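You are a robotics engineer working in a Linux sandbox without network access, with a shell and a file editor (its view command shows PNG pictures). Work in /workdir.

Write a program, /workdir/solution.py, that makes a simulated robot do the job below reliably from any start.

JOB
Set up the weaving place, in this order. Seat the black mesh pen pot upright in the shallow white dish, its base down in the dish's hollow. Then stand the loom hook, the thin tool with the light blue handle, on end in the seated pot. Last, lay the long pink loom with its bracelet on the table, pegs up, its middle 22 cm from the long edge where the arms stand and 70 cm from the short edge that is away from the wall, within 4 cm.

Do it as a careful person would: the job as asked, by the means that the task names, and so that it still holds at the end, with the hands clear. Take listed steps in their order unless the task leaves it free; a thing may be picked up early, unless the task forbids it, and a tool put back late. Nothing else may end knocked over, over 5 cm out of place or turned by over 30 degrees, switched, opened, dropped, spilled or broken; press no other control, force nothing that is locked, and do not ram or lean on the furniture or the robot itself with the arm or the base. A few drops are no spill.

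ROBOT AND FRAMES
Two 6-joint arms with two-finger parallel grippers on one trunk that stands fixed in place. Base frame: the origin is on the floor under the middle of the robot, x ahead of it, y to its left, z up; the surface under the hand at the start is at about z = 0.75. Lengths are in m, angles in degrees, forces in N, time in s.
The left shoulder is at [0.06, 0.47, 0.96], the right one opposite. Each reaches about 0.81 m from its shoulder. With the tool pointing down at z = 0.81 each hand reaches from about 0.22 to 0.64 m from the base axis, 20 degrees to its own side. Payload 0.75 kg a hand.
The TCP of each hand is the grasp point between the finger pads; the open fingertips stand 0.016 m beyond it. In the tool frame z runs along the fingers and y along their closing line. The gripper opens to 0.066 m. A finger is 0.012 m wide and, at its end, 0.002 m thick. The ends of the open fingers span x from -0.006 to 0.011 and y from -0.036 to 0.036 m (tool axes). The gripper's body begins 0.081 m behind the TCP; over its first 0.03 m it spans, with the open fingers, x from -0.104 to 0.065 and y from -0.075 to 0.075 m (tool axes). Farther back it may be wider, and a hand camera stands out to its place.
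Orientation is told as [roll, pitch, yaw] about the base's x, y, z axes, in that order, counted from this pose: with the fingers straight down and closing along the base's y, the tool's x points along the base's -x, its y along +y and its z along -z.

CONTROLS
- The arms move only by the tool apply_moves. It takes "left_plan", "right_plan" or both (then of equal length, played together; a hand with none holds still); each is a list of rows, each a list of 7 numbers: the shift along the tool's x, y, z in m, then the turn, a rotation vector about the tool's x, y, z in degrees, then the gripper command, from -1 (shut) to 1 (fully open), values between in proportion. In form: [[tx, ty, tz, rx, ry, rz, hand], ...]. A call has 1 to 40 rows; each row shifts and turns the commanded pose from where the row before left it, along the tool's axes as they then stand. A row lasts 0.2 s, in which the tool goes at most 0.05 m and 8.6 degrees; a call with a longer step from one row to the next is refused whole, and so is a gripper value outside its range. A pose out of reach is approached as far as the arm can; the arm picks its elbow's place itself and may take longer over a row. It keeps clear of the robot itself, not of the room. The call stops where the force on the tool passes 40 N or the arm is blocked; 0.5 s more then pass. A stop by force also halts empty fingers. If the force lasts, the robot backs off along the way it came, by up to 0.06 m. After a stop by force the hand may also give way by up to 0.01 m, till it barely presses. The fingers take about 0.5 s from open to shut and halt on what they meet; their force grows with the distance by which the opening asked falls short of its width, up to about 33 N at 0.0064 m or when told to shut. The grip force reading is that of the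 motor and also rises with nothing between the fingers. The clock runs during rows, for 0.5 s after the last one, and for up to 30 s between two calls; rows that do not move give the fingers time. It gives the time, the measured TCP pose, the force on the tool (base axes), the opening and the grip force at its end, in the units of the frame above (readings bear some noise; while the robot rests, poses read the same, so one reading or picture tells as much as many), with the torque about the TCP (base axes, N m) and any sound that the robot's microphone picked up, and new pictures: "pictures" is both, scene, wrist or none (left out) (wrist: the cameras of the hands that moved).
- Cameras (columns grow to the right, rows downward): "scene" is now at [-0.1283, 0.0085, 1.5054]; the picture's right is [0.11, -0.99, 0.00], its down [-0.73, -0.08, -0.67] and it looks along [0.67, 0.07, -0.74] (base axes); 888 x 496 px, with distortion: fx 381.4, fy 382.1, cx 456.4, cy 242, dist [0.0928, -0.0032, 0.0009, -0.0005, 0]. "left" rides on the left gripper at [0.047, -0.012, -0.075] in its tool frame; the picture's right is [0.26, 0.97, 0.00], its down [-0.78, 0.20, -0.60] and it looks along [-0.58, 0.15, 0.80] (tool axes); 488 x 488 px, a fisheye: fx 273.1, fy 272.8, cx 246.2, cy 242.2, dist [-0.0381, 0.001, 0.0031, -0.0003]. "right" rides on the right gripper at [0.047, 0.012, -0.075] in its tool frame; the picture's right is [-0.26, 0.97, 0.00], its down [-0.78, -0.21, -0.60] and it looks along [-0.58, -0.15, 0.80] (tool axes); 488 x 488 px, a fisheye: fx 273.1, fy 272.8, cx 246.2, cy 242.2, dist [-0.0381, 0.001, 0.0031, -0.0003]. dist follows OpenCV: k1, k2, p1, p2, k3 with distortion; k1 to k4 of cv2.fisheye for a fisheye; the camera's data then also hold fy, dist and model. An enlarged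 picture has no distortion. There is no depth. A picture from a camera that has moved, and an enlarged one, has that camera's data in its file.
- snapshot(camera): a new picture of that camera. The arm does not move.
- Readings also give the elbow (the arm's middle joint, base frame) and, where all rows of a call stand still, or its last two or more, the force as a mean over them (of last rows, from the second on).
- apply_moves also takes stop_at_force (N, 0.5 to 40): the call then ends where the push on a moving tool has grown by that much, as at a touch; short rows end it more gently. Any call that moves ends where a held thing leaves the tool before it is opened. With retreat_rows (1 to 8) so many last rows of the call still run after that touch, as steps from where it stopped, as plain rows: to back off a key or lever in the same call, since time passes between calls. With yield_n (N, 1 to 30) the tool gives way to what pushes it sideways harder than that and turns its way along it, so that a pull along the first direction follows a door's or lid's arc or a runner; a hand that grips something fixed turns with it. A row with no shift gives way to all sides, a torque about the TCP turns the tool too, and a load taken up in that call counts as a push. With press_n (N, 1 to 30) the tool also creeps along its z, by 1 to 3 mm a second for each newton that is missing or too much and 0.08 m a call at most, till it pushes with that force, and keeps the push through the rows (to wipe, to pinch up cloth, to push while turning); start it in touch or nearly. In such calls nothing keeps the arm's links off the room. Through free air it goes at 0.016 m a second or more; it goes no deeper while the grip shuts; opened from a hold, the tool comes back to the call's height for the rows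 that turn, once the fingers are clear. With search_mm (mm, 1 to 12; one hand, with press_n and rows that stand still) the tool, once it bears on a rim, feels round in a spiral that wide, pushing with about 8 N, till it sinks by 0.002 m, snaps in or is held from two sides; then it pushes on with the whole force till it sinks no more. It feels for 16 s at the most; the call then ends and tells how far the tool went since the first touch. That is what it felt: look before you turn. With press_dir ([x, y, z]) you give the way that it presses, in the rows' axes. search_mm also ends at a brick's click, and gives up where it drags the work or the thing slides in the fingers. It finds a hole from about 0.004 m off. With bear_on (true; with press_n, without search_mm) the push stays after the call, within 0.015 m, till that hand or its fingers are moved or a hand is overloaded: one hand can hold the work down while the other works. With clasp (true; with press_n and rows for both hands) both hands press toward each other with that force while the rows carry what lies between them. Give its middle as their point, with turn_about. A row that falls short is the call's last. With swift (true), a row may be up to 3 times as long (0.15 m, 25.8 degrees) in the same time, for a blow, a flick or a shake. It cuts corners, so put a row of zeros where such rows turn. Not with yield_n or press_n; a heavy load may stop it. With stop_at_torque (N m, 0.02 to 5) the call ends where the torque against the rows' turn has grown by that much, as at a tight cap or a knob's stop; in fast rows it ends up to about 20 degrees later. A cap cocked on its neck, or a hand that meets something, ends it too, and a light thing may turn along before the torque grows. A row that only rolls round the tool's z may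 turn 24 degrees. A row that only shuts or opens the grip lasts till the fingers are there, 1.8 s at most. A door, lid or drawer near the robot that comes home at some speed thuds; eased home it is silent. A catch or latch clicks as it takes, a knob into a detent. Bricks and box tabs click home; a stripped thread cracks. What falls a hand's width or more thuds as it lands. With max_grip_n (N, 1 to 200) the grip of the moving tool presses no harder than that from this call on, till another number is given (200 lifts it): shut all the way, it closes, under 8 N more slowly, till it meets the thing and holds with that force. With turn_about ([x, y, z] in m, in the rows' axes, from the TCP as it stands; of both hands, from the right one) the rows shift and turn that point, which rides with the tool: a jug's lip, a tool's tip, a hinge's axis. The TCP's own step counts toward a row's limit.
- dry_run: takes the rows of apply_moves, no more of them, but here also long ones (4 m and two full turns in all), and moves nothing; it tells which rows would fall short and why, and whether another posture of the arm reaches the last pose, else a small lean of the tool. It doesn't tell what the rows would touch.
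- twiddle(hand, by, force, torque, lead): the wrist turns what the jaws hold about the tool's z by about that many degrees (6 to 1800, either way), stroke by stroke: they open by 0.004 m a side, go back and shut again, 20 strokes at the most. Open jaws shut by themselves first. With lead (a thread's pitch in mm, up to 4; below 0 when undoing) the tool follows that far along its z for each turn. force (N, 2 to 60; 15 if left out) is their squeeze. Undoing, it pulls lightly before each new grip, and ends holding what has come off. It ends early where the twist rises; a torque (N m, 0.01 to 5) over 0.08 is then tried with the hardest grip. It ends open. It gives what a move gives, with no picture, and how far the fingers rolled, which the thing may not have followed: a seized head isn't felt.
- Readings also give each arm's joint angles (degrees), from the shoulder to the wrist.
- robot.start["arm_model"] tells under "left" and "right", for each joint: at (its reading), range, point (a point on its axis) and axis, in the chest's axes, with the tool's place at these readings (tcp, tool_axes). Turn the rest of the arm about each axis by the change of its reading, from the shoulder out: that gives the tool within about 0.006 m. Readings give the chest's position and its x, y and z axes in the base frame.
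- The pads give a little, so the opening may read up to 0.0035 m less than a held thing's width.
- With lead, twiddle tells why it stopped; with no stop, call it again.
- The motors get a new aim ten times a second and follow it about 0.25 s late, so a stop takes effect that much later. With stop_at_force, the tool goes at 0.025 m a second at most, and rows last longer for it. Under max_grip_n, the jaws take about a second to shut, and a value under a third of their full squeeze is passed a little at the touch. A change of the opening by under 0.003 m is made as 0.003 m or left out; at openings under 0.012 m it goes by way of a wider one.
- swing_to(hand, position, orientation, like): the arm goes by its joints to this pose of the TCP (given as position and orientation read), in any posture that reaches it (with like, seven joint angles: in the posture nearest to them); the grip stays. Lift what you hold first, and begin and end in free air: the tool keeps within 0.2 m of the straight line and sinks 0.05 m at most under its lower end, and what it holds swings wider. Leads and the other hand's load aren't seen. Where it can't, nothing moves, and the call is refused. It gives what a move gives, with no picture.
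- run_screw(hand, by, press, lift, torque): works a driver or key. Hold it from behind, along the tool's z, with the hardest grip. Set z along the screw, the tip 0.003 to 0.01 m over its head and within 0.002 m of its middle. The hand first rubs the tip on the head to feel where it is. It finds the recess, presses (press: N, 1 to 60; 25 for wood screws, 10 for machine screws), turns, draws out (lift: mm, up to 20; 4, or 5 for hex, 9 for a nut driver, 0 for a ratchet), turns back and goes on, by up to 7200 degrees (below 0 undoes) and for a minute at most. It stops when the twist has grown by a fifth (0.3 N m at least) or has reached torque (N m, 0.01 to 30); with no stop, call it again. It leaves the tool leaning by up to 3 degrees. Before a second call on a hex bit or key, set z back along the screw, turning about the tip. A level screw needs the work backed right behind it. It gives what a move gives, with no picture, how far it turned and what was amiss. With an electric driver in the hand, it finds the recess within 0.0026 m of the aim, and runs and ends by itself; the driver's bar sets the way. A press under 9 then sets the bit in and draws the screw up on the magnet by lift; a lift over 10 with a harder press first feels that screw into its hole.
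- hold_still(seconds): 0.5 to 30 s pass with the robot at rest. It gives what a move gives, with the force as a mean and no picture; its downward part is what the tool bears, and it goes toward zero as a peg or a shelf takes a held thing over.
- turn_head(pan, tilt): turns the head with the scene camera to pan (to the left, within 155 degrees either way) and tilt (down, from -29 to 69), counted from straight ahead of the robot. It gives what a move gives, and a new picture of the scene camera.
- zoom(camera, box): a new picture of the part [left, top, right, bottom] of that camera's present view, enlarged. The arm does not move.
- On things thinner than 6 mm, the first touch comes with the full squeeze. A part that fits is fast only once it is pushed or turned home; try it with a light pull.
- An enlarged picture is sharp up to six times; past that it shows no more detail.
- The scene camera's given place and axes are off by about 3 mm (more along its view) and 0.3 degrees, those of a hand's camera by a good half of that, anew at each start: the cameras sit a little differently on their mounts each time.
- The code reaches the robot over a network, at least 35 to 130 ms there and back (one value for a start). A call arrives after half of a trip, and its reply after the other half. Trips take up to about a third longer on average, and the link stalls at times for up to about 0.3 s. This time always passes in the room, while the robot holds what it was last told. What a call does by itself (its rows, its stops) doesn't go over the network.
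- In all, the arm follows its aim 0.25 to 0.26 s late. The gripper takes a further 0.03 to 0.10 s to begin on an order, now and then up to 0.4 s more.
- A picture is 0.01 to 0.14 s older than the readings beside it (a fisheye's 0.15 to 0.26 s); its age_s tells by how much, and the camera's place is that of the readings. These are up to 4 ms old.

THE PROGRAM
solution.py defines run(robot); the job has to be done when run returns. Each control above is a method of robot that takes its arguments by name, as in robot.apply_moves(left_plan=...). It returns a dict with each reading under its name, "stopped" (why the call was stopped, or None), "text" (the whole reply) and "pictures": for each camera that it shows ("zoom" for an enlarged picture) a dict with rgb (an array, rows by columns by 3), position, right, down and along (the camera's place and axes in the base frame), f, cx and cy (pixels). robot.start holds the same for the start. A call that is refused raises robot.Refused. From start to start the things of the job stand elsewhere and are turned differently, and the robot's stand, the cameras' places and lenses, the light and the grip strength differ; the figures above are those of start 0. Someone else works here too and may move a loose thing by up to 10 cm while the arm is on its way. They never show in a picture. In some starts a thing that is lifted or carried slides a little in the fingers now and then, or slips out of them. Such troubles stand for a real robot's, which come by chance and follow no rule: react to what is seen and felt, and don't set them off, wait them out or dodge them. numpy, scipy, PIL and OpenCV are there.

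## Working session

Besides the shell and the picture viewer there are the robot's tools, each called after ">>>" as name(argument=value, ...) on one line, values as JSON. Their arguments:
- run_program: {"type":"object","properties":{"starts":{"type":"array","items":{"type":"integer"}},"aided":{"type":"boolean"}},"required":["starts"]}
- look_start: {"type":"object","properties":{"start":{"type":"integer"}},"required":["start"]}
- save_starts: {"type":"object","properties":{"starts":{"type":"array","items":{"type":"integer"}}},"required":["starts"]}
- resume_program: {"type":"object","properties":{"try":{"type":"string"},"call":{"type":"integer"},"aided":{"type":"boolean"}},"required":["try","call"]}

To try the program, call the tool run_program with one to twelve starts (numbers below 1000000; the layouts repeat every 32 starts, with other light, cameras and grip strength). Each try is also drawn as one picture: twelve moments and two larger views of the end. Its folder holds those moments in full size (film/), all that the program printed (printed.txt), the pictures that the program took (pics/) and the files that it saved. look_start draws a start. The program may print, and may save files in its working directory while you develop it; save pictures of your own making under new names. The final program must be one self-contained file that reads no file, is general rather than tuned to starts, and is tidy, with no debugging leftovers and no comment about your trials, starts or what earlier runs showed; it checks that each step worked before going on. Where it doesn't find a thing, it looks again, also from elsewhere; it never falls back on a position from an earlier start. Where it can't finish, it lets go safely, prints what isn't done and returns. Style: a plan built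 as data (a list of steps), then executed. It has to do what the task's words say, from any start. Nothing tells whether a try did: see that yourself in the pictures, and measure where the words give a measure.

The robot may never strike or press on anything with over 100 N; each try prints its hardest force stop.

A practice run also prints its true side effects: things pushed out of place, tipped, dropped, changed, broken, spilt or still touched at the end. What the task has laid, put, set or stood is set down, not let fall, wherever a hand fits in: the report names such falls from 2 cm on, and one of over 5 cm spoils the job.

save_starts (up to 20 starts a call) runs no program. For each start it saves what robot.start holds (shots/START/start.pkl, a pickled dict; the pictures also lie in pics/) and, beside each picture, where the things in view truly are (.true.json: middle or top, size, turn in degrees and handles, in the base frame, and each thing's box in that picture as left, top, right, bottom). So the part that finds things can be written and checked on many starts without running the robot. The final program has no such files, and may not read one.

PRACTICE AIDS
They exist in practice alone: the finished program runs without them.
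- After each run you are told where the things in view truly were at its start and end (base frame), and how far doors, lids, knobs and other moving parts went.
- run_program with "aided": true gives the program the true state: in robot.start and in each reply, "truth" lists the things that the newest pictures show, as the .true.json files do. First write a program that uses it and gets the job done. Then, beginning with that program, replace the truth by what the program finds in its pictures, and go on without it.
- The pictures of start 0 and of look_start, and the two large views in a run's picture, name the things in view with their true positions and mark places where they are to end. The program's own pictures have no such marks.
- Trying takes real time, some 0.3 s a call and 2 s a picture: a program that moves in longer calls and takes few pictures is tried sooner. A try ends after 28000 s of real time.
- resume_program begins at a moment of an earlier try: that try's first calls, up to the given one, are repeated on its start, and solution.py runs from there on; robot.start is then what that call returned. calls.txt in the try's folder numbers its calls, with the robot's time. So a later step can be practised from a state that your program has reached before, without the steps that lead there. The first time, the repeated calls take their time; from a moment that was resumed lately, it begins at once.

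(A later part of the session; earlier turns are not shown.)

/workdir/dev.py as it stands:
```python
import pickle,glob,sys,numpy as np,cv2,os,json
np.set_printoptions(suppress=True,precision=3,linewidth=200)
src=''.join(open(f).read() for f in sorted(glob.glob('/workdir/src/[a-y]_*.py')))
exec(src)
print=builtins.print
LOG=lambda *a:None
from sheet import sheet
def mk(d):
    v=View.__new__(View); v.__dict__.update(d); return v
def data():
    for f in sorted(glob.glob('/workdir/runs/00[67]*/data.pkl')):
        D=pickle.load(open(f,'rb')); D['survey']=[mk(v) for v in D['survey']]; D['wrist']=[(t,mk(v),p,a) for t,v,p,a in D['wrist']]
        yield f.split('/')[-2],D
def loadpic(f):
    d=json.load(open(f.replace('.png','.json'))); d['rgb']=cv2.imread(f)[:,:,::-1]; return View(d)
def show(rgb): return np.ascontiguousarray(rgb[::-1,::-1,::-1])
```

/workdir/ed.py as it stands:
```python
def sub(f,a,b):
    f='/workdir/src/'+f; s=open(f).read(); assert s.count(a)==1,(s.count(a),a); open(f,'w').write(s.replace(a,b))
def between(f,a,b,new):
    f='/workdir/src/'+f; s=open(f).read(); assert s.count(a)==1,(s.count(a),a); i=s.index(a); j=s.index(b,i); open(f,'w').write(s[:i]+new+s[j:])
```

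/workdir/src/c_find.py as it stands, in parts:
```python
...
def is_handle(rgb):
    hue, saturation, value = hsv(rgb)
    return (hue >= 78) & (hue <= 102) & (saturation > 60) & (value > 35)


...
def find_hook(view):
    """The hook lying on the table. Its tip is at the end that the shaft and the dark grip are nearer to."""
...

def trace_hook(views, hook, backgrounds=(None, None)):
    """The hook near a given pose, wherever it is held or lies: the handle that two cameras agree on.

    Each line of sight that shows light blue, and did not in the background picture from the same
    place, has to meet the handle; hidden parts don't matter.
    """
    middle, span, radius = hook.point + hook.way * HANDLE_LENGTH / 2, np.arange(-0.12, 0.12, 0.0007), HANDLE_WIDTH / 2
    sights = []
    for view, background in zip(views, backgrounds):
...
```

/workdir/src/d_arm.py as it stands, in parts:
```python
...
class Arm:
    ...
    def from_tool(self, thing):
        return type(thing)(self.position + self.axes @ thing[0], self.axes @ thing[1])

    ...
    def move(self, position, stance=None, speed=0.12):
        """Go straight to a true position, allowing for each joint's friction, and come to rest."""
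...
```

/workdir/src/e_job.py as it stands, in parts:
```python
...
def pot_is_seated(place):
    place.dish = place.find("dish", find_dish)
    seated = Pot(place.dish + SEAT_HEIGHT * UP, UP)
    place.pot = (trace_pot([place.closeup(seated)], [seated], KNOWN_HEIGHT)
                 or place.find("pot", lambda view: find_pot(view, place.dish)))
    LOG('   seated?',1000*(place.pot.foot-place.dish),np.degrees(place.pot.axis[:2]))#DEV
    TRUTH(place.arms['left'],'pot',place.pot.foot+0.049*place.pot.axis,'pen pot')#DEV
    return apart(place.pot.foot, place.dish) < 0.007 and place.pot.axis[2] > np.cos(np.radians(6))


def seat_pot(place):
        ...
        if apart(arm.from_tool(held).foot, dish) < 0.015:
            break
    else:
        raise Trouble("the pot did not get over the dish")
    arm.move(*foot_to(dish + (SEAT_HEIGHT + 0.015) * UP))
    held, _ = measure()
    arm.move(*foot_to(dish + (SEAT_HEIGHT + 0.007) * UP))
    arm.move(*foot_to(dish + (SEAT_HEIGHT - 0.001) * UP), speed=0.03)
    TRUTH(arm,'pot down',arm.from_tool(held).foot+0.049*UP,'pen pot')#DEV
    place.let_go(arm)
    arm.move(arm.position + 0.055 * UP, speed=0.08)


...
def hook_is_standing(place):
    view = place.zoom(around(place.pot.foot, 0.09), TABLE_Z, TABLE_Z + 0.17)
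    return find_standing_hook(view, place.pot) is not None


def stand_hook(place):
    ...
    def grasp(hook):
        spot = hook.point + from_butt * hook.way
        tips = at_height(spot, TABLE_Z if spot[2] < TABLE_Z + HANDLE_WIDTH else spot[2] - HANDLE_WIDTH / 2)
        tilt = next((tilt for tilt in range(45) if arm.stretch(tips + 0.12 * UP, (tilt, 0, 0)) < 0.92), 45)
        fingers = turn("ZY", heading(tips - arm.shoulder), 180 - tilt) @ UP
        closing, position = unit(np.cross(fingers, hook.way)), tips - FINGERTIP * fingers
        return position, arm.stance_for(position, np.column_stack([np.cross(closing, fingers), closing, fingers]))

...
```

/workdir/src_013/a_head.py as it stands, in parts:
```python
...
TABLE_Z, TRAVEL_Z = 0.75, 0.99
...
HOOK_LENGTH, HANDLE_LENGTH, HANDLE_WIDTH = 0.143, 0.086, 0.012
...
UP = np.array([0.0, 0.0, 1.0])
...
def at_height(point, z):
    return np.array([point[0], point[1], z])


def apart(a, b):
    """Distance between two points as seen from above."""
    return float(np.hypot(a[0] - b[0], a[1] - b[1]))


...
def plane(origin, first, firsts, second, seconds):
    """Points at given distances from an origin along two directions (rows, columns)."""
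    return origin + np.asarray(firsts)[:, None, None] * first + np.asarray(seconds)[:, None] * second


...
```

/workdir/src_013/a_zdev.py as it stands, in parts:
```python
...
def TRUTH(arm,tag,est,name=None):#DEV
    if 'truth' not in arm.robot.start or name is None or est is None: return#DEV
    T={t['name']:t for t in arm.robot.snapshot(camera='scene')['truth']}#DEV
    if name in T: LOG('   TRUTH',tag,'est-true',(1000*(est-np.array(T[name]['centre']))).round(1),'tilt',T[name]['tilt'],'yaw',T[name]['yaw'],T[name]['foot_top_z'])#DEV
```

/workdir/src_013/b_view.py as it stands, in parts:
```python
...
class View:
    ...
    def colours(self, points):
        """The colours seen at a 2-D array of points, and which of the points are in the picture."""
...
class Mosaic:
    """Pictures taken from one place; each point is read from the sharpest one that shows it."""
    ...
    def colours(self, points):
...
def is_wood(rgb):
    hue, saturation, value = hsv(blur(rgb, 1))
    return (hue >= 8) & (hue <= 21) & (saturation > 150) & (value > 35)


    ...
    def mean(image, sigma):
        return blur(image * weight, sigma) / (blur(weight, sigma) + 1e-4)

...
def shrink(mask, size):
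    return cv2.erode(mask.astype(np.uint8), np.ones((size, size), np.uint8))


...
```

View /workdir/v/a.png

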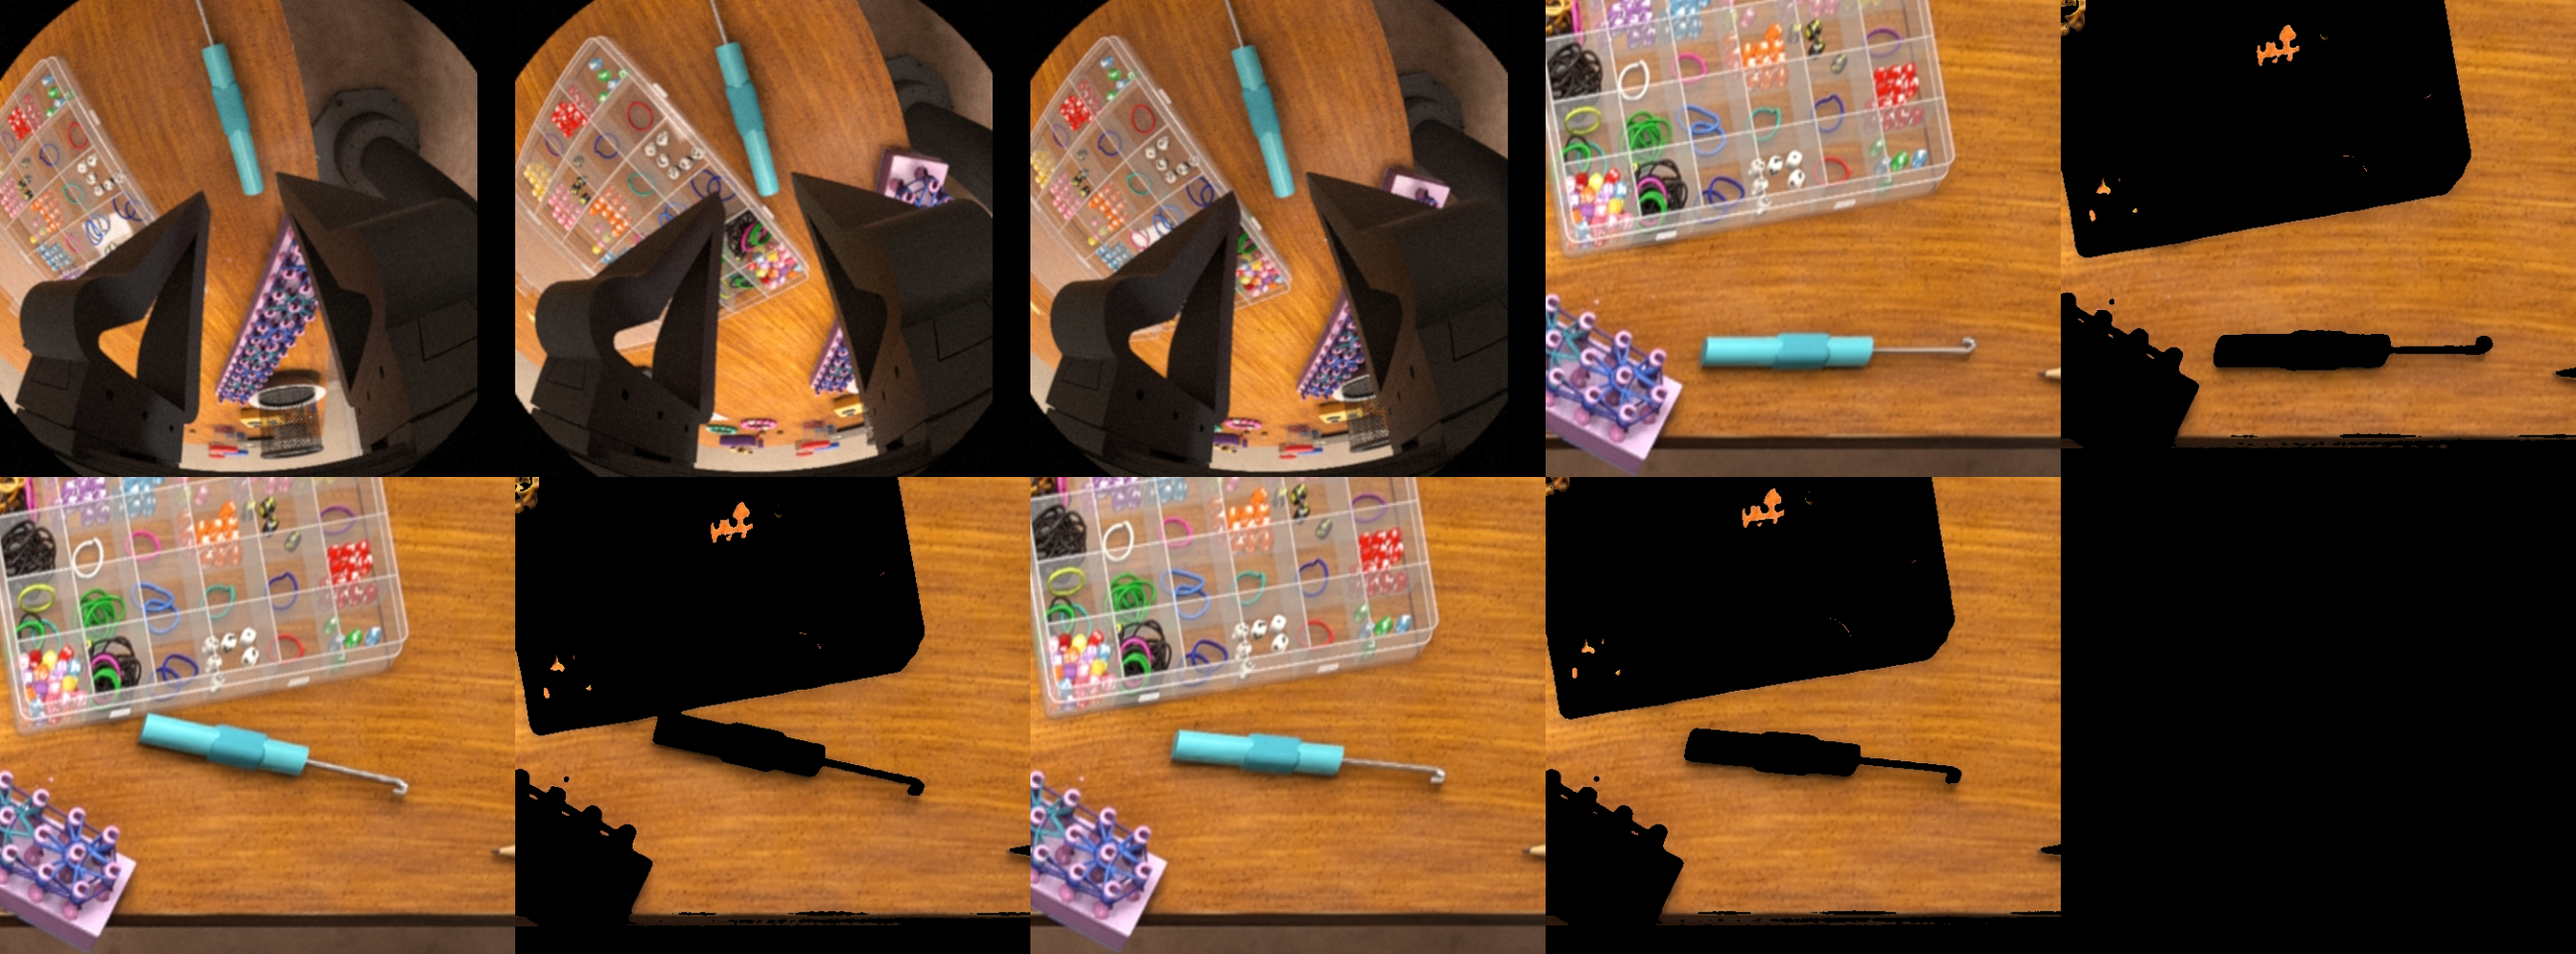

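```bash
cd /workdir && python - <<'E'
from ed import *
sub('c_find.py','''def trace_hook(''','''def crowding(view, spot, way):
    """How much nearer other things come to the hook at this spot from its right than from its left."""
    across = np.arange(-25, 26) / 1000
    rgb, _ = view.colours(plane(at_height(spot, TABLE_Z), way, across[15:-15], np.cross(UP, way), across))
    taken = (~is_wood(rgb) & shrink(~is_handle(rgb), 7)).mean(0) > 0.3
    left, right = (np.abs(across[taken & (across * sign > HANDLE_WIDTH / 2)]).min(initial=0.025) for sign in (1, -1))
    return left - right


def trace_hook(''')
sub('e_job.py','''        spot = hook.point + from_butt * hook.way
''','''        spot = hook.point + from_butt * hook.way
        spot += np.clip(crowding(place.mosaic, spot, hook.way), -0.008, 0.008) * np.cross(UP, hook.way)
        LOG('   crowding',crowding(place.mosaic, hook.point + from_butt * hook.way, hook.way))#DEV
''')
sub('e_job.py','''    TRUTH(arm,'pot down',arm.from_tool(held).foot+0.049*UP,'pen pot')#DEV
''','''    TRUTH(arm,'pot down',arm.from_tool(held).foot+0.049*UP,'pen pot')#DEV
    arm.move(arm.position + 0.0015 * UP)  # fingers that still press would tilt the pot as they open
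''')
sub('e_job.py','''    return apart(place.pot.foot, place.dish) < 0.007 and place.pot.axis[2] > np.cos(np.radians(6))
''','''    lean = np.degrees(np.arccos(min(place.pot.axis[2], 1)))
    return apart(place.pot.foot, place.dish) < 0.008 and (lean < 5 or lean < 9 and hook_is_standing(place))
''')
E
./build.sh; python - <<'E'
from dev import *
r='runs/015_start25/pics/'
P=sorted(glob.glob(r+'*.png')); names=[os.path.basename(p) for p in P]
for n in ('070_right.png','106_right.png','168_right.png','218_right.png'):
    i=names.index(n)
    j=max(k for k in range(i) if 'scene' in names[k] and all('zoom' in names[k+m] for m in (1,2,3,4)))
    M=Mosaic([loadpic(P[j+m]) for m in range(5)]); h=find_hook(M)
    print(h and (h, crowding(M,h.point+0.02*h.way,h.way)))
for n,D in data():
    M=Mosaic(D['survey']); h=find_hook(M); print(n,h.point,crowding(M,h.point+0.02*h.way,h.way))
E
```

```text
1215 solution.py
(Bar(point=array([ 0.393, -0.279,  0.756]), way=array([ 0.009, -1.   ,  0.   ])), np.float64(0.0))
(Bar(point=array([ 0.446, -0.271,  0.756]), way=array([-0.209, -0.978,  0.   ])), np.float64(-0.009000000000000001))
(Bar(point=array([ 0.437, -0.272,  0.756]), way=array([-0.093, -0.996,  0.   ])), np.float64(0.0))
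None
006_start1 [ 0.448 -0.425  0.756] 0.0
006_start4 [ 0.345 -0.437  0.756] 0.0
007_start14 [ 0.28  -0.281  0.756] 0.0
007_start20 [ 0.293 -0.279  0.756] 0.0
007_start25 [ 0.393 -0.279  0.756] 0.0
007_start27 [ 0.306 -0.421  0.756] -0.0010000000000000009
007_start29 [ 0.339 -0.279  0.756] 0.0
```

>>> run_program(starts=[11,12,13,16,17,18,19,21,22,23,24,26], aided=true)

```text
start 11: the program ran to its end; ended at 173 s after 140 calls; force stops 0; side effects: none; picture: runs/016_start11/film.png
truly, at the start (base frame, m): pen pot middle [0.62, 0.084, 0.799], turned 83.0 degrees; dish top [0.36, 0.025, 0.758], turned -90.0 degrees; loom hook middle [0.34, -0.352, 0.756], turned -90.0 degrees; pink peg loom middle [0.37, -0.118, 0.765], turned -27.0 degrees; craft table top [0.58, -0.19, 0.75], turned -90.0 degrees; starburst bracelet middle [0.37, -0.12, 0.774], turned -27.0 degrees; bead scale middle [0.45, 0.535, 0.759], turned 90.0 degrees; bead dish middle [0.36, 0.025, 0.762], turned -90.0 degrees; bead scale tare button middle [0.536, 0.59, 0.769], slid to -0.0 (shut 0.0, open 0.002); clear bead box middle [0.475, -0.295, 0.76], turned -80.0 degrees; rubber band middle [0.325, 0.102, 0.751]; rubber band middle [0.354, 0.102, 0.751]; rubber band middle [0.328, 0.124, 0.751]; dial middle [0.66, 0.59, 0.798], turned to 0.0 degrees (shut 0.0, open 355.0); rubber band middle [0.354, 0.124, 0.751]; count key middle [0.434, 0.148, 0.78], slid to -0.0 (shut 0.0, open 0.002)
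truly, at the end (base frame, m): pen pot middle [0.361, 0.024, 0.814], turned 57.0 degrees; dish top [0.361, 0.024, 0.758], turned -91.0 degrees; loom hook middle [0.36, 0.029, 0.827], turned -65.0 degrees; pot top [0.361, 0.023, 0.769], turned 57.0 degrees; pink peg loom middle [0.516, -0.029, 0.765], turned -32.0 degrees; craft table top [0.58, -0.19, 0.75], turned -90.0 degrees; pencil middle [0.33, -0.53, 0.753], turned 180.0 degrees; clay pendant middle [0.388, -0.524, 0.753], turned -30.0 degrees; bead bowl middle [0.385, 0.36, 0.773], turned -90.0 degrees; felt dauber middle [0.465, -0.49, 0.782], turned -90.0 degrees; clay pendant middle [0.37, -0.604, 0.753], turned -130.0 degrees; bead scale middle [0.45, 0.535, 0.759], turned 90.0 degrees; blue lid middle [0.535, 0.385, 0.813], turned -90.0 degrees; gel pot lid middle [0.375, -0.675, 0.775], turned 90.0 degrees; pot of glazing gel middle [0.375, -0.675, 0.763], turned 90.0 degrees; tub of blue beads middle [0.535, 0.385, 0.783], turned -90.0 degrees
truly, parts that move: bead scale tare button slides from 0 (shut) to 2 (open) mm: -0 at the start, -0 to -0 on the way, -0 at the end; dial turns from 0 (shut) to 355 (open) degrees: 0 at the start, 0 to 0 on the way, 0 at the end; count key slides from 0 (shut) to 2 (open) mm: -0 at the start, -0 to -0 on the way, -0 at the end; clear key slides from 0 (shut) to 2 (open) mm: -0 at the start, -0 to -0 on the way, -0 at the end; ink pad lid turns from 0 (shut) to 180 (open) degrees: 180 at the start, 180 to 180 on the way, 180 at the end

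start 12: the program ran to its end; ended at 195 s after 159 calls; force stops 0; side effects: none; picture: runs/016_start12/film.png
truly, at the start (base frame, m): pen pot middle [0.575, 0.064, 0.799], turned 167.0 degrees; dish top [0.31, 0.025, 0.758], turned -90.0 degrees; loom hook middle [0.29, -0.352, 0.756], turned -90.0 degrees; pot top [0.575, 0.064, 0.754], turned 167.0 degrees; pink peg loom middle [0.32, -0.118, 0.765], turned -27.0 degrees; craft table top [0.53, -0.19, 0.75], turned -90.0 degrees; starburst bracelet middle [0.32, -0.12, 0.774], turned -27.0 degrees; count key middle [0.384, 0.148, 0.78], slid to -0.0 (shut 0.0, open 0.002); clear key middle [0.386, 0.18, 0.78], slid to -0.0 (shut 0.0, open 0.002); letter bead middle [0.354, -0.211, 0.761], turned -65.0 degrees; letter bead middle [0.348, -0.215, 0.761], turned 116.0 degrees; letter bead middle [0.364, -0.21, 0.762], turned -169.0 degrees; letter bead middle [0.372, -0.208, 0.762], turned 10.0 degrees; letter bead middle [0.35, -0.223, 0.761], turned -83.0 degrees; letter bead middle [0.359, -0.224, 0.762], turned 0.0 degrees; letter bead middle [0.353, -0.23, 0.762], turned -88.0 degrees
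truly, at the end (base frame, m): pen pot middle [0.31, 0.025, 0.814], turned 152.0 degrees; dish top [0.31, 0.025, 0.758], turned -91.0 degrees; loom hook middle [0.309, 0.032, 0.828], turned -51.0 degrees; pot top [0.311, 0.024, 0.769], turned 152.0 degrees; pink peg loom middle [0.467, -0.04, 0.765], turned -35.0 degrees; craft table top [0.53, -0.19, 0.75], turned -90.0 degrees; pencil middle [0.28, -0.53, 0.753], turned 180.0 degrees; felt dauber middle [0.415, -0.49, 0.782], turned -90.0 degrees; clay pendant middle [0.338, -0.524, 0.753], turned -30.0 degrees; bead bowl middle [0.335, 0.36, 0.773], turned -90.0 degrees; blue lid middle [0.485, 0.385, 0.813], turned -90.0 degrees; bead scale middle [0.4, 0.535, 0.759], turned 90.0 degrees; clay pendant middle [0.32, -0.604, 0.753], turned -130.0 degrees; gel pot lid middle [0.325, -0.675, 0.775], turned 90.0 degrees; tub of blue beads middle [0.485, 0.385, 0.783], turned -90.0 degrees; red lid middle [0.49, 0.3, 0.813], turned -90.0 degrees
truly, parts that move: count key slides from 0 (shut) to 2 (open) mm: -0 at the start, -0 to -0 on the way, -0 at the end; clear key slides from 0 (shut) to 2 (open) mm: -0 at the start, -0 to -0 on the way, -0 at the end; ink pad lid turns from 0 (shut) to 180 (open) degrees: 180 at the start, 180 to 180 on the way, 180 at the end; press lever turns from 0 (shut) to 62 (open) degrees: -0 at the start, -0 to -0 on the way, -0 at the end
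Trouble: the pot is no longer where it was

start 13: the program ran to its end; ended at 212 s after 163 calls; force stops 0; side effects: none; picture: runs/016_start13/film.png
truly, at the start (base frame, m): pen pot middle [0.618, 0.103, 0.799], turned 172.0 degrees; dish top [0.36, 0.025, 0.758], turned -90.0 degrees; loom hook middle [0.34, -0.352, 0.756], turned -90.0 degrees; pot top [0.618, 0.103, 0.754], turned 172.0 degrees; pink peg loom middle [0.37, -0.118, 0.765], turned -27.0 degrees; craft table top [0.58, -0.19, 0.75], turned -90.0 degrees; starburst bracelet middle [0.37, -0.12, 0.774], turned -27.0 degrees; letter bead middle [0.398, -0.215, 0.761], turned 116.0 degrees; letter bead middle [0.404, -0.211, 0.761], turned -65.0 degrees; letter bead middle [0.414, -0.21, 0.762], turned -169.0 degrees; letter bead middle [0.408, -0.218, 0.761], turned -2.0 degrees; letter bead middle [0.422, -0.208, 0.762], turned 10.0 degrees; letter bead middle [0.4, -0.223, 0.761], turned -83.0 degrees; letter bead middle [0.416, -0.218, 0.762], turned -61.0 degrees; letter bead middle [0.409, -0.224, 0.762], turned 0.0 degrees; letter bead middle [0.403, -0.23, 0.762], turned -88.0 degrees
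truly, at the end (base frame, m): pen pot middle [0.361, 0.025, 0.814], turned 147.0 degrees; dish top [0.361, 0.025, 0.758], turned -90.0 degrees; loom hook middle [0.362, 0.032, 0.828], turned -58.0 degrees; pot top [0.36, 0.024, 0.769], turned 147.0 degrees; pink peg loom middle [0.518, -0.042, 0.765], turned -39.0 degrees; craft table top [0.58, -0.19, 0.75], turned -90.0 degrees; pencil middle [0.33, -0.53, 0.753], turned 180.0 degrees; clay pendant middle [0.388, -0.524, 0.753], turned -30.0 degrees; bead bowl middle [0.385, 0.36, 0.773], turned -90.0 degrees; felt dauber middle [0.465, -0.49, 0.782], turned -90.0 degrees; clay pendant middle [0.37, -0.604, 0.753], turned -130.0 degrees; bead scale middle [0.45, 0.535, 0.759], turned 90.0 degrees; gel pot lid middle [0.375, -0.675, 0.775], turned 90.0 degrees; blue lid middle [0.535, 0.385, 0.813], turned -90.0 degrees; pot of glazing gel middle [0.375, -0.675, 0.763], turned 90.0 degrees; tub of blue beads middle [0.535, 0.385, 0.783], turned -90.0 degrees
truly, parts that move: clear key slides from 0 (shut) to 2 (open) mm: -0 at the start, -0 to -0 on the way, -0 at the end; count key slides from 0 (shut) to 2 (open) mm: -0 at the start, -0 to -0 on the way, -0 at the end
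Trouble: the pot is no longer where it was

start 16: the program ran to its end; ended at 181 s after 141 calls; force stops 0; side effects: none; picture: runs/016_start16/film.png
truly, at the start (base frame, m): pen pot middle [0.545, -0.009, 0.799], turned -62.0 degrees; dish top [0.36, 0.025, 0.758], turned -90.0 degrees; loom hook middle [0.335, -0.358, 0.756], turned 104.0 degrees; pot top [0.545, -0.009, 0.754], turned -62.0 degrees; pink peg loom middle [0.37, -0.118, 0.765], turned -27.0 degrees; craft table top [0.58, -0.19, 0.75], turned -90.0 degrees; starburst bracelet middle [0.37, -0.12, 0.774], turned -27.0 degrees; letter bead middle [0.398, -0.215, 0.761], turned 116.0 degrees; letter bead middle [0.404, -0.211, 0.761], turned -65.0 degrees; letter bead middle [0.4, -0.223, 0.761], turned -83.0 degrees; letter bead middle [0.414, -0.21, 0.762], turned -169.0 degrees; letter bead middle [0.408, -0.218, 0.761], turned -2.0 degrees; letter bead middle [0.403, -0.23, 0.762], turned -88.0 degrees; letter bead middle [0.409, -0.224, 0.762], turned 0.0 degrees; letter bead middle [0.422, -0.208, 0.762], turned 10.0 degrees; letter bead middle [0.402, -0.238, 0.762], turned 97.0 degrees
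truly, at the end (base frame, m): pen pot middle [0.361, 0.026, 0.814], turned -48.0 degrees; dish top [0.361, 0.026, 0.758], turned -90.0 degrees; loom hook middle [0.353, 0.026, 0.828], turned -24.0 degrees; pot top [0.361, 0.026, 0.769], turned -48.0 degrees; pink peg loom middle [0.518, -0.043, 0.765], turned -43.0 degrees; craft table top [0.58, -0.19, 0.75], turned -90.0 degrees; pencil middle [0.33, -0.53, 0.753], turned 180.0 degrees; clay pendant middle [0.388, -0.524, 0.753], turned -30.0 degrees; bead bowl middle [0.385, 0.36, 0.773], turned -90.0 degrees; felt dauber middle [0.465, -0.49, 0.782], turned -90.0 degrees; clay pendant middle [0.37, -0.604, 0.753], turned -130.0 degrees; bead scale middle [0.45, 0.535, 0.759], turned 90.0 degrees; gel pot lid middle [0.375, -0.675, 0.775], turned 90.0 degrees; blue lid middle [0.535, 0.385, 0.813], turned -90.0 degrees; pot of glazing gel middle [0.375, -0.675, 0.763], turned 90.0 degrees; tub of blue beads middle [0.535, 0.385, 0.783], turned -90.0 degrees
truly, parts that move: ink pad lid turns from 0 (shut) to 180 (open) degrees: 180 at the start, 180 to 180 on the way, 180 at the end; count key slides from 0 (shut) to 2 (open) mm: -0 at the start, -0 to -0 on the way, -0 at the end; clear key slides from 0 (shut) to 2 (open) mm: -0 at the start, -0 to -0 on the way, -0 at the end

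start 17: the program ran to its end; ended at 170 s after 141 calls; force stops 0; side effects: none; picture: runs/016_start17/film.png
truly, at the start (base frame, m): pen pot middle [0.487, -0.068, 0.799], turned -11.0 degrees; dish top [0.31, -0.025, 0.758], turned -90.0 degrees; loom hook middle [0.29, -0.402, 0.756], turned -90.0 degrees; pot top [0.487, -0.068, 0.754], turned -11.0 degrees; pink peg loom middle [0.32, -0.168, 0.765], turned -27.0 degrees; craft table top [0.53, -0.24, 0.75], turned -90.0 degrees; count key middle [0.384, 0.098, 0.78], slid to -0.0 (shut 0.0, open 0.002); bead dish middle [0.31, -0.025, 0.762], turned -90.0 degrees; clear key middle [0.386, 0.13, 0.78], slid to -0.0 (shut 0.0, open 0.002); band counter middle [0.37, 0.11, 0.764], turned 90.0 degrees; rubber band middle [0.304, 0.052, 0.751]; rubber band middle [0.304, 0.074, 0.751]; rubber band middle [0.275, 0.052, 0.751]; rubber band middle [0.303, 0.095, 0.751]; rubber band middle [0.278, 0.074, 0.751]; rubber band middle [0.276, 0.097, 0.751]
truly, at the end (base frame, m): pen pot middle [0.31, -0.025, 0.814], turned 11.0 degrees; dish top [0.31, -0.024, 0.758], turned -90.0 degrees; loom hook middle [0.307, -0.031, 0.827], turned 30.0 degrees; pot top [0.312, -0.023, 0.769], turned 11.0 degrees; pink peg loom middle [0.466, -0.094, 0.765], turned -39.0 degrees; craft table top [0.53, -0.24, 0.75], turned -90.0 degrees; bead scale middle [0.4, 0.485, 0.759], turned 90.0 degrees; felt dauber middle [0.415, -0.54, 0.782], turned -90.0 degrees; pencil middle [0.28, -0.58, 0.753], turned 180.0 degrees; clay pendant middle [0.338, -0.574, 0.753], turned -30.0 degrees; bead bowl middle [0.335, 0.31, 0.773], turned -90.0 degrees; blue lid middle [0.485, 0.335, 0.813], turned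 -90.0 degrees; clear bead box middle [0.425, -0.345, 0.76], turned -80.0 degrees; clay pendant middle [0.32, -0.654, 0.753], turned -130.0 degrees; bead scale tare button middle [0.486, 0.54, 0.769], slid to -0.0 (shut 0.0, open 0.002); letter bead middle [0.35, -0.273, 0.761], turned -83.0 degrees
truly, parts that move: count key slides from 0 (shut) to 2 (open) mm: -0 at the start, -0 to -0 on the way, -0 at the end; clear key slides from 0 (shut) to 2 (open) mm: -0 at the start, -0 to -0 on the way, -0 at the end; ink pad lid turns from 0 (shut) to 180 (open) degrees: 180 at the start, 180 to 180 on the way, 180 at the end; bead scale tare button slides from 0 (shut) to 2 (open) mm: -0 at the start, -0 to -0 on the way, -0 at the end

start 18: the program ran to its end; ended at 208 s after 168 calls; force stops 0; side effects: none; picture: runs/016_start18/film.png
truly, at the start (base frame, m): pen pot middle [0.541, 0.07, 0.799], turned -159.0 degrees; dish top [0.36, 0.025, 0.758], turned -90.0 degrees; loom hook middle [0.34, -0.352, 0.756], turned -90.0 degrees; pot top [0.541, 0.07, 0.754], turned -159.0 degrees; pink peg loom middle [0.37, -0.118, 0.765], turned -27.0 degrees; craft table top [0.58, -0.19, 0.75], turned -90.0 degrees; starburst bracelet middle [0.37, -0.12, 0.774], turned -27.0 degrees; count key middle [0.434, 0.148, 0.78], slid to -0.0 (shut 0.0, open 0.002); letter bead middle [0.398, -0.215, 0.761], turned 116.0 degrees; letter bead middle [0.404, -0.211, 0.761], turned -65.0 degrees; letter bead middle [0.414, -0.21, 0.762], turned -169.0 degrees; letter bead middle [0.4, -0.223, 0.761], turned -83.0 degrees; letter bead middle [0.408, -0.218, 0.761], turned -2.0 degrees; letter bead middle [0.422, -0.208, 0.762], turned 10.0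 degrees; letter bead middle [0.409, -0.224, 0.762], turned 0.0 degrees; letter bead middle [0.416, -0.218, 0.762], turned -61.0 degrees
truly, at the end (base frame, m): pen pot middle [0.36, 0.026, 0.814], turned 177.0 degrees; dish top [0.36, 0.026, 0.758], turned -88.0 degrees; loom hook middle [0.361, 0.032, 0.828], turned -69.0 degrees; pot top [0.359, 0.025, 0.769], turned 177.0 degrees; pink peg loom middle [0.518, -0.038, 0.765], turned -36.0 degrees; craft table top [0.58, -0.19, 0.75], turned -90.0 degrees; pencil middle [0.33, -0.53, 0.753], turned 180.0 degrees; clay pendant middle [0.388, -0.524, 0.753], turned -30.0 degrees; bead bowl middle [0.385, 0.36, 0.773], turned -90.0 degrees; felt dauber middle [0.465, -0.49, 0.782], turned -90.0 degrees; clay pendant middle [0.37, -0.604, 0.753], turned -130.0 degrees; bead scale middle [0.45, 0.535, 0.759], turned 90.0 degrees; blue lid middle [0.535, 0.385, 0.813], turned -90.0 degrees; gel pot lid middle [0.375, -0.675, 0.775], turned 90.0 degrees; pot of glazing gel middle [0.375, -0.675, 0.763], turned 90.0 degrees; tub of blue beads middle [0.535, 0.385, 0.783], turned -90.0 degrees
truly, parts that move: count key slides from 0 (shut) to 2 (open) mm: -0 at the start, -0 to -0 on the way, -0 at the end; clear key slides from 0 (shut) to 2 (open) mm: -0 at the start, -0 to -0 on the way, -0 at the end; ink pad lid turns from 0 (shut) to 180 (open) degrees: 180 at the start, 180 to 180 on the way, 180 at the end
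Trouble: the right arm stopped: stopped in row 4 (right hand): the held thing left the tool; the commanded pose is now the measured one

start 19: the program ran to its end; ended at 176 s after 140 calls; force stops 0; side effects: none; picture: runs/016_start19/film.png
truly, at the start (base frame, m): pen pot middle [0.495, -0.021, 0.799], turned 17.0 degrees; dish top [0.31, 0.025, 0.758], turned -90.0 degrees; loom hook middle [0.29, -0.352, 0.756], turned -90.0 degrees; pot top [0.495, -0.021, 0.754], turned 17.0 degrees; pink peg loom middle [0.32, -0.118, 0.765], turned -27.0 degrees; craft table top [0.53, -0.19, 0.75], turned -90.0 degrees; loom band middle [0.371, -0.256, 0.764], turned -101.0 degrees; loom band middle [0.363, -0.26, 0.761], turned -88.0 degrees; loom band middle [0.364, -0.25, 0.761], turned -93.0 degrees; loom band middle [0.357, -0.25, 0.761], turned -86.0 degrees; loom band middle [0.358, -0.251, 0.761], turned -87.0 degrees; letter bead middle [0.368, -0.235, 0.762], turned -87.0 degrees; clear bead box middle [0.425, -0.295, 0.76], turned -80.0 degrees; loom band middle [0.375, -0.292, 0.754], turned -81.0 degrees; letter bead middle [0.352, -0.238, 0.762], turned 97.0 degrees; loom band middle [0.394, -0.25, 0.758], turned -80.0 degrees
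truly, at the end (base frame, m): pen pot middle [0.31, 0.026, 0.814], turned 36.0 degrees; dish top [0.31, 0.026, 0.758], turned -90.0 degrees; loom hook middle [0.301, 0.025, 0.828], turned -27.0 degrees; pot top [0.312, 0.029, 0.769], turned 36.0 degrees; pink peg loom middle [0.47, -0.036, 0.765], turned -40.0 degrees; craft table top [0.53, -0.19, 0.75], turned -90.0 degrees; pencil middle [0.28, -0.53, 0.753], turned 180.0 degrees; felt dauber middle [0.415, -0.49, 0.782], turned -90.0 degrees; clay pendant middle [0.338, -0.524, 0.753], turned -30.0 degrees; bead bowl middle [0.335, 0.36, 0.773], turned -90.0 degrees; bead scale middle [0.4, 0.535, 0.759], turned 90.0 degrees; blue lid middle [0.485, 0.385, 0.813], turned -90.0 degrees; clay pendant middle [0.32, -0.604, 0.753], turned -130.0 degrees; rubber band middle [0.386, -0.349, 0.753]; gel pot lid middle [0.325, -0.675, 0.775], turned 90.0 degrees; tub of blue beads middle [0.485, 0.385, 0.783], turned -90.0 degrees
truly, parts that move: ink pad lid turns from 0 (shut) to 180 (open) degrees: 180 at the start, 180 to 180 on the way, 180 at the end; count key slides from 0 (shut) to 2 (open) mm: -0 at the start, -0 to -0 on the way, -0 at the end; bead box lid turns from 0 (shut) to 186 (open) degrees: 186 at the start, 186 to 186 on the way, 186 at the end; clear key slides from 0 (shut) to 2 (open) mm: -0 at the start, -0 to -0 on the way, -0 at the end; press lever turns from 0 (shut) to 62 (open) degrees: -0 at the start, -0 to -0 on the way, -0 at the end

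start 21: the program ran to its end; ended at 173 s after 141 calls; force stops 0; side effects: none; picture: runs/016_start21/film.png
truly, at the start (base frame, m): pen pot middle [0.54, 0.018, 0.799], turned -51.0 degrees; dish top [0.31, 0.025, 0.758], turned -90.0 degrees; loom hook middle [0.311, -0.393, 0.756], turned -94.0 degrees; pot top [0.54, 0.018, 0.754], turned -51.0 degrees; pink peg loom middle [0.32, -0.118, 0.765], turned -27.0 degrees; craft table top [0.53, -0.19, 0.75], turned -90.0 degrees; starburst bracelet middle [0.32, -0.12, 0.774], turned -27.0 degrees; loom band middle [0.375, -0.292, 0.754], turned -81.0 degrees; bead scale tare button middle [0.486, 0.59, 0.769], slid to -0.0 (shut 0.0, open 0.002); clear bead box middle [0.425, -0.295, 0.76], turned -80.0 degrees; bead scale middle [0.4, 0.535, 0.759], turned 90.0 degrees; bead dish middle [0.31, 0.025, 0.762], turned -90.0 degrees; dial middle [0.61, 0.59, 0.798], turned to 0.0 degrees (shut 0.0, open 355.0); bead box lid middle [0.564, -0.27, 0.759], turned to 186.0 degrees (shut 0.0, open 186.0); rubber band middle [0.304, 0.102, 0.751]; kitchen timer middle [0.61, 0.59, 0.767], turned 90.0 degrees
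truly, at the end (base frame, m): pen pot middle [0.31, 0.025, 0.814], turned -69.0 degrees; dish top [0.311, 0.025, 0.758], turned -90.0 degrees; loom hook middle [0.305, 0.028, 0.827], turned -39.0 degrees; pot top [0.312, 0.025, 0.769], turned -69.0 degrees; pink peg loom middle [0.468, -0.044, 0.765], turned -39.0 degrees; craft table top [0.53, -0.19, 0.75], turned -90.0 degrees; pencil middle [0.28, -0.53, 0.753], turned 180.0 degrees; felt dauber middle [0.415, -0.49, 0.782], turned -90.0 degrees; clay pendant middle [0.338, -0.524, 0.753], turned -30.0 degrees; bead bowl middle [0.335, 0.36, 0.773], turned -90.0 degrees; bead scale middle [0.4, 0.535, 0.759], turned 90.0 degrees; blue lid middle [0.485, 0.385, 0.813], turned -90.0 degrees; clay pendant middle [0.32, -0.604, 0.753], turned -130.0 degrees; gel pot lid middle [0.325, -0.675, 0.775], turned 90.0 degrees; tub of blue beads middle [0.485, 0.385, 0.783], turned -90.0 degrees; pot of glazing gel middle [0.325, -0.675, 0.763], turned 90.0 degrees
truly, parts that move: bead scale tare button slides from 0 (shut) to 2 (open) mm: -0 at the start, -0 to -0 on the way, -0 at the end; dial turns from 0 (shut) to 355 (open) degrees: 0 at the start, 0 to 0 on the way, 0 at the end; bead box lid turns from 0 (shut) to 186 (open) degrees: 186 at the start, 186 to 186 on the way, 186 at the end; press lever turns from 0 (shut) to 62 (open) degrees: -0 at the start, -0 to -0 on the way, -0 at the end; count key slides from 0 (shut) to 2 (open) mm: -0 at the start, -0 to -0 on the way, -0 at the end; clear key slides from 0 (shut) to 2 (open) mm: -0 at the start, -0 to -0 on the way, -0 at the end; ink pad lid turns from 0 (shut) to 180 (open) degrees: 180 at the start, 180 to 180 on the way, 180 at the end

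start 22: the program ran to its end; ended at 171 s after 140 calls; force stops 0; side effects: none; picture: runs/016_start22/film.png
truly, at the start (base frame, m): pen pot middle [0.502, 0.088, 0.799], turned 119.0 degrees; dish top [0.31, 0.025, 0.758], turned -90.0 degrees; loom hook middle [0.29, -0.352, 0.756], turned -90.0 degrees; pot top [0.502, 0.088, 0.754], turned 119.0 degrees; pink peg loom middle [0.32, -0.118, 0.765], turned -27.0 degrees; craft table top [0.53, -0.19, 0.75], turned -90.0 degrees; count key middle [0.384, 0.148, 0.78], slid to -0.0 (shut 0.0, open 0.002); clear key middle [0.386, 0.18, 0.78], slid to -0.0 (shut 0.0, open 0.002); band counter middle [0.37, 0.16, 0.764], turned 90.0 degrees; rubber band middle [0.303, 0.146, 0.751]; rubber band middle [0.304, 0.124, 0.751]; rubber band middle [0.303, 0.169, 0.751]; rubber band middle [0.304, 0.102, 0.751]; rubber band middle [0.276, 0.147, 0.751]; rubber band middle [0.278, 0.124, 0.751]; rubber band middle [0.278, 0.171, 0.751]
truly, at the end (base frame, m): pen pot middle [0.311, 0.025, 0.814], turned 100.0 degrees; dish top [0.311, 0.025, 0.758], turned -90.0 degrees; loom hook middle [0.308, 0.032, 0.828], turned -46.0 degrees; pot top [0.311, 0.023, 0.769], turned 100.0 degrees; pink peg loom middle [0.465, -0.037, 0.765], turned -36.0 degrees; craft table top [0.53, -0.19, 0.75], turned -90.0 degrees; pencil middle [0.28, -0.53, 0.753], turned 180.0 degrees; felt dauber middle [0.415, -0.49, 0.782], turned -90.0 degrees; clay pendant middle [0.338, -0.524, 0.753], turned -30.0 degrees; bead bowl middle [0.335, 0.36, 0.773], turned -90.0 degrees; bead scale middle [0.4, 0.535, 0.759], turned 90.0 degrees; blue lid middle [0.485, 0.385, 0.813], turned -90.0 degrees; clay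 pendant middle [0.32, -0.604, 0.753], turned -130.0 degrees; gel pot lid middle [0.325, -0.675, 0.775], turned 90.0 degrees; tub of blue beads middle [0.485, 0.385, 0.783], turned -90.0 degrees; red lid middle [0.49, 0.3, 0.813], turned -90.0 degrees
truly, parts that move: count key slides from 0 (shut) to 2 (open) mm: -0 at the start, -0 to -0 on the way, -0 at the end; clear key slides from 0 (shut) to 2 (open) mm: -0 at the start, -0 to -0 on the way, -0 at the end; ink pad lid turns from 0 (shut) to 180 (open) degrees: 180 at the start, 180 to 180 on the way, 180 at the end

start 23: the program ran to its end; ended at 174 s after 142 calls; force stops 0; side effects: none; picture: runs/016_start23/film.png
truly, at the start (base frame, m): pen pot middle [0.482, 0.058, 0.799], turned -88.0 degrees; dish top [0.31, 0.025, 0.758], turned -90.0 degrees; loom hook middle [0.29, -0.352, 0.756], turned -90.0 degrees; pot top [0.482, 0.058, 0.754], turned -88.0 degrees; pink peg loom middle [0.32, -0.118, 0.765], turned -27.0 degrees; craft table top [0.53, -0.19, 0.75], turned -90.0 degrees; letter bead middle [0.354, -0.211, 0.761], turned -65.0 degrees; letter bead middle [0.359, -0.224, 0.762], turned 0.0 degrees; letter bead middle [0.348, -0.215, 0.761], turned 116.0 degrees; starburst bracelet middle [0.32, -0.12, 0.774], turned -27.0 degrees; letter bead middle [0.35, -0.223, 0.761], turned -83.0 degrees; loom band middle [0.432, -0.204, 0.766], turned -71.0 degrees; letter bead middle [0.352, -0.238, 0.762], turned 97.0 degrees; loom band middle [0.387, -0.211, 0.756], turned -82.0 degrees; loom band middle [0.371, -0.256, 0.764], turned -101.0 degrees; loom band middle [0.391, -0.215, 0.756], turned -80.0 degrees
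truly, at the end (base frame, m): pen pot middle [0.312, 0.024, 0.814], turned -105.0 degrees; dish top [0.312, 0.024, 0.758], turned -91.0 degrees; loom hook middle [0.311, 0.03, 0.828], turned -50.0 degrees; pot top [0.311, 0.023, 0.769], turned -105.0 degrees; pink peg loom middle [0.469, -0.043, 0.765], turned -38.0 degrees; craft table top [0.53, -0.19, 0.75], turned -90.0 degrees; pencil middle [0.28, -0.53, 0.753], turned 180.0 degrees; felt dauber middle [0.415, -0.49, 0.782], turned -90.0 degrees; clay pendant middle [0.338, -0.524, 0.753], turned -30.0 degrees; bead bowl middle [0.335, 0.36, 0.773], turned -90.0 degrees; bead scale middle [0.4, 0.535, 0.759], turned 90.0 degrees; blue lid middle [0.485, 0.385, 0.813], turned -90.0 degrees; clay pendant middle [0.32, -0.604, 0.753], turned -130.0 degrees; gel pot lid middle [0.325, -0.675, 0.775], turned 90.0 degrees; tub of blue beads middle [0.485, 0.385, 0.783], turned -90.0 degrees; red lid middle [0.49, 0.3, 0.813], turned -90.0 degrees
truly, parts that move: count key slides from 0 (shut) to 2 (open) mm: -0 at the start, -0 to -0 on the way, -0 at the end; clear key slides from 0 (shut) to 2 (open) mm: -0 at the start, -0 to -0 on the way, -0 at the end; ink pad lid turns from 0 (shut) to 180 (open) degrees: 180 at the start, 180 to 180 on the way, 180 at the end

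start 24: the program ran to its end; ended at 177 s after 143 calls; force stops 0; side effects: none; picture: runs/016_start24/film.png
truly, at the start (base frame, m): pen pot middle [0.579, 0.035, 0.799], turned -61.0 degrees; dish top [0.36, 0.025, 0.758], turned -90.0 degrees; loom hook middle [0.36, -0.377, 0.756], turned 91.0 degrees; pot top [0.579, 0.035, 0.754], turned -61.0 degrees; pink peg loom middle [0.37, -0.118, 0.765], turned -27.0 degrees; craft table top [0.58, -0.19, 0.75], turned -90.0 degrees; starburst bracelet middle [0.37, -0.12, 0.774], turned -27.0 degrees; count key middle [0.434, 0.148, 0.78], slid to -0.0 (shut 0.0, open 0.002); letter bead middle [0.398, -0.215, 0.761], turned 116.0 degrees; letter bead middle [0.404, -0.211, 0.761], turned -65.0 degrees; letter bead middle [0.414, -0.21, 0.762], turned -169.0 degrees; letter bead middle [0.4, -0.223, 0.761], turned -83.0 degrees; letter bead middle [0.408, -0.218, 0.761], turned -2.0 degrees; letter bead middle [0.422, -0.208, 0.762], turned 10.0 degrees; letter bead middle [0.409, -0.224, 0.762], turned 0.0 degrees; letter bead middle [0.416, -0.218, 0.762], turned -61.0 degrees
truly, at the end (base frame, m): pen pot middle [0.36, 0.025, 0.814], turned -86.0 degrees; dish top [0.36, 0.025, 0.758], turned -91.0 degrees; loom hook middle [0.356, 0.02, 0.828], turned 21.0 degrees; pot top [0.362, 0.025, 0.769], turned -86.0 degrees; pink peg loom middle [0.521, -0.045, 0.765], turned -43.0 degrees; craft table top [0.58, -0.19, 0.75], turned -90.0 degrees; pencil middle [0.33, -0.53, 0.753], turned 180.0 degrees; clay pendant middle [0.388, -0.524, 0.753], turned -30.0 degrees; bead bowl middle [0.385, 0.36, 0.773], turned -90.0 degrees; felt dauber middle [0.465, -0.49, 0.782],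 turned -90.0 degrees; clay pendant middle [0.37, -0.604, 0.753], turned -130.0 degrees; bead scale middle [0.45, 0.535, 0.759], turned 90.0 degrees; gel pot lid middle [0.375, -0.675, 0.775], turned 90.0 degrees; blue lid middle [0.535, 0.385, 0.813], turned -90.0 degrees; pot of glazing gel middle [0.375, -0.675, 0.763], turned 90.0 degrees; tub of blue beads middle [0.535, 0.385, 0.783], turned -90.0 degrees
truly, parts that move: count key slides from 0 (shut) to 2 (open) mm: -0 at the start, -0 to -0 on the way, -0 at the end; clear key slides from 0 (shut) to 2 (open) mm: -0 at the start, -0 to -0 on the way, -0 at the end; ink pad lid turns from 0 (shut) to 180 (open) degrees: 180 at the start, 180 to 180 on the way, 180 at the end

start 26: the program ran to its end; ended at 169 s after 140 calls; force stops 0; side effects: none; picture: runs/016_start26/film.png
truly, at the start (base frame, m): pen pot middle [0.594, -0.091, 0.799], turned -50.0 degrees; dish top [0.41, 0.025, 0.758], turned -90.0 degrees; loom hook middle [0.373, -0.368, 0.756], turned -96.0 degrees; pink peg loom middle [0.42, -0.118, 0.765], turned -27.0 degrees; craft table top [0.63, -0.19, 0.75], turned -90.0 degrees; bead dish middle [0.41, 0.025, 0.762], turned -90.0 degrees; rubber band middle [0.375, 0.102, 0.751]; rubber band middle [0.378, 0.124, 0.751]; rubber band middle [0.404, 0.102, 0.751]; rubber band middle [0.404, 0.124, 0.751]; rubber band middle [0.376, 0.147, 0.751]; rubber band middle [0.403, 0.145, 0.751]; rubber band middle [0.378, 0.171, 0.751]; count key middle [0.484, 0.148, 0.78], slid to -0.0 (shut 0.0, open 0.002); starburst bracelet middle [0.42, -0.12, 0.774], turned -27.0 degrees; rubber band middle [0.403, 0.169, 0.751]
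truly, at the end (base frame, m): pen pot middle [0.41, 0.025, 0.814], turned -28.0 degrees; dish top [0.411, 0.025, 0.758], turned -91.0 degrees; loom hook middle [0.406, 0.028, 0.827], turned -57.0 degrees; pot top [0.413, 0.026, 0.769], turned -28.0 degrees; pink peg loom middle [0.569, -0.039, 0.765], turned -39.0 degrees; craft table top [0.63, -0.19, 0.75], turned -90.0 degrees; pencil middle [0.38, -0.53, 0.753], turned 180.0 degrees; clay pendant middle [0.438, -0.525, 0.753], turned -30.0 degrees; bead bowl middle [0.435, 0.36, 0.773], turned -90.0 degrees; clay pendant middle [0.42, -0.604, 0.753], turned -130.0 degrees; felt dauber middle [0.515, -0.49, 0.782], turned -90.0 degrees; bead scale middle [0.5, 0.535, 0.759], turned 90.0 degrees; gel pot lid middle [0.425, -0.675, 0.775], turned 90.0 degrees; pot of glazing gel middle [0.425, -0.675, 0.763], turned 90.0 degrees; blue lid middle [0.585, 0.385, 0.813], turned -90.0 degrees; rubber band middle [0.377, 0.217, 0.751]
truly, parts that move: count key slides from 0 (shut) to 2 (open) mm: -0 at the start, -0 to -0 on the way, -0 at the end; clear key slides from 0 (shut) to 2 (open) mm: -0 at the start, -0 to -0 on the way, -0 at the end
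```

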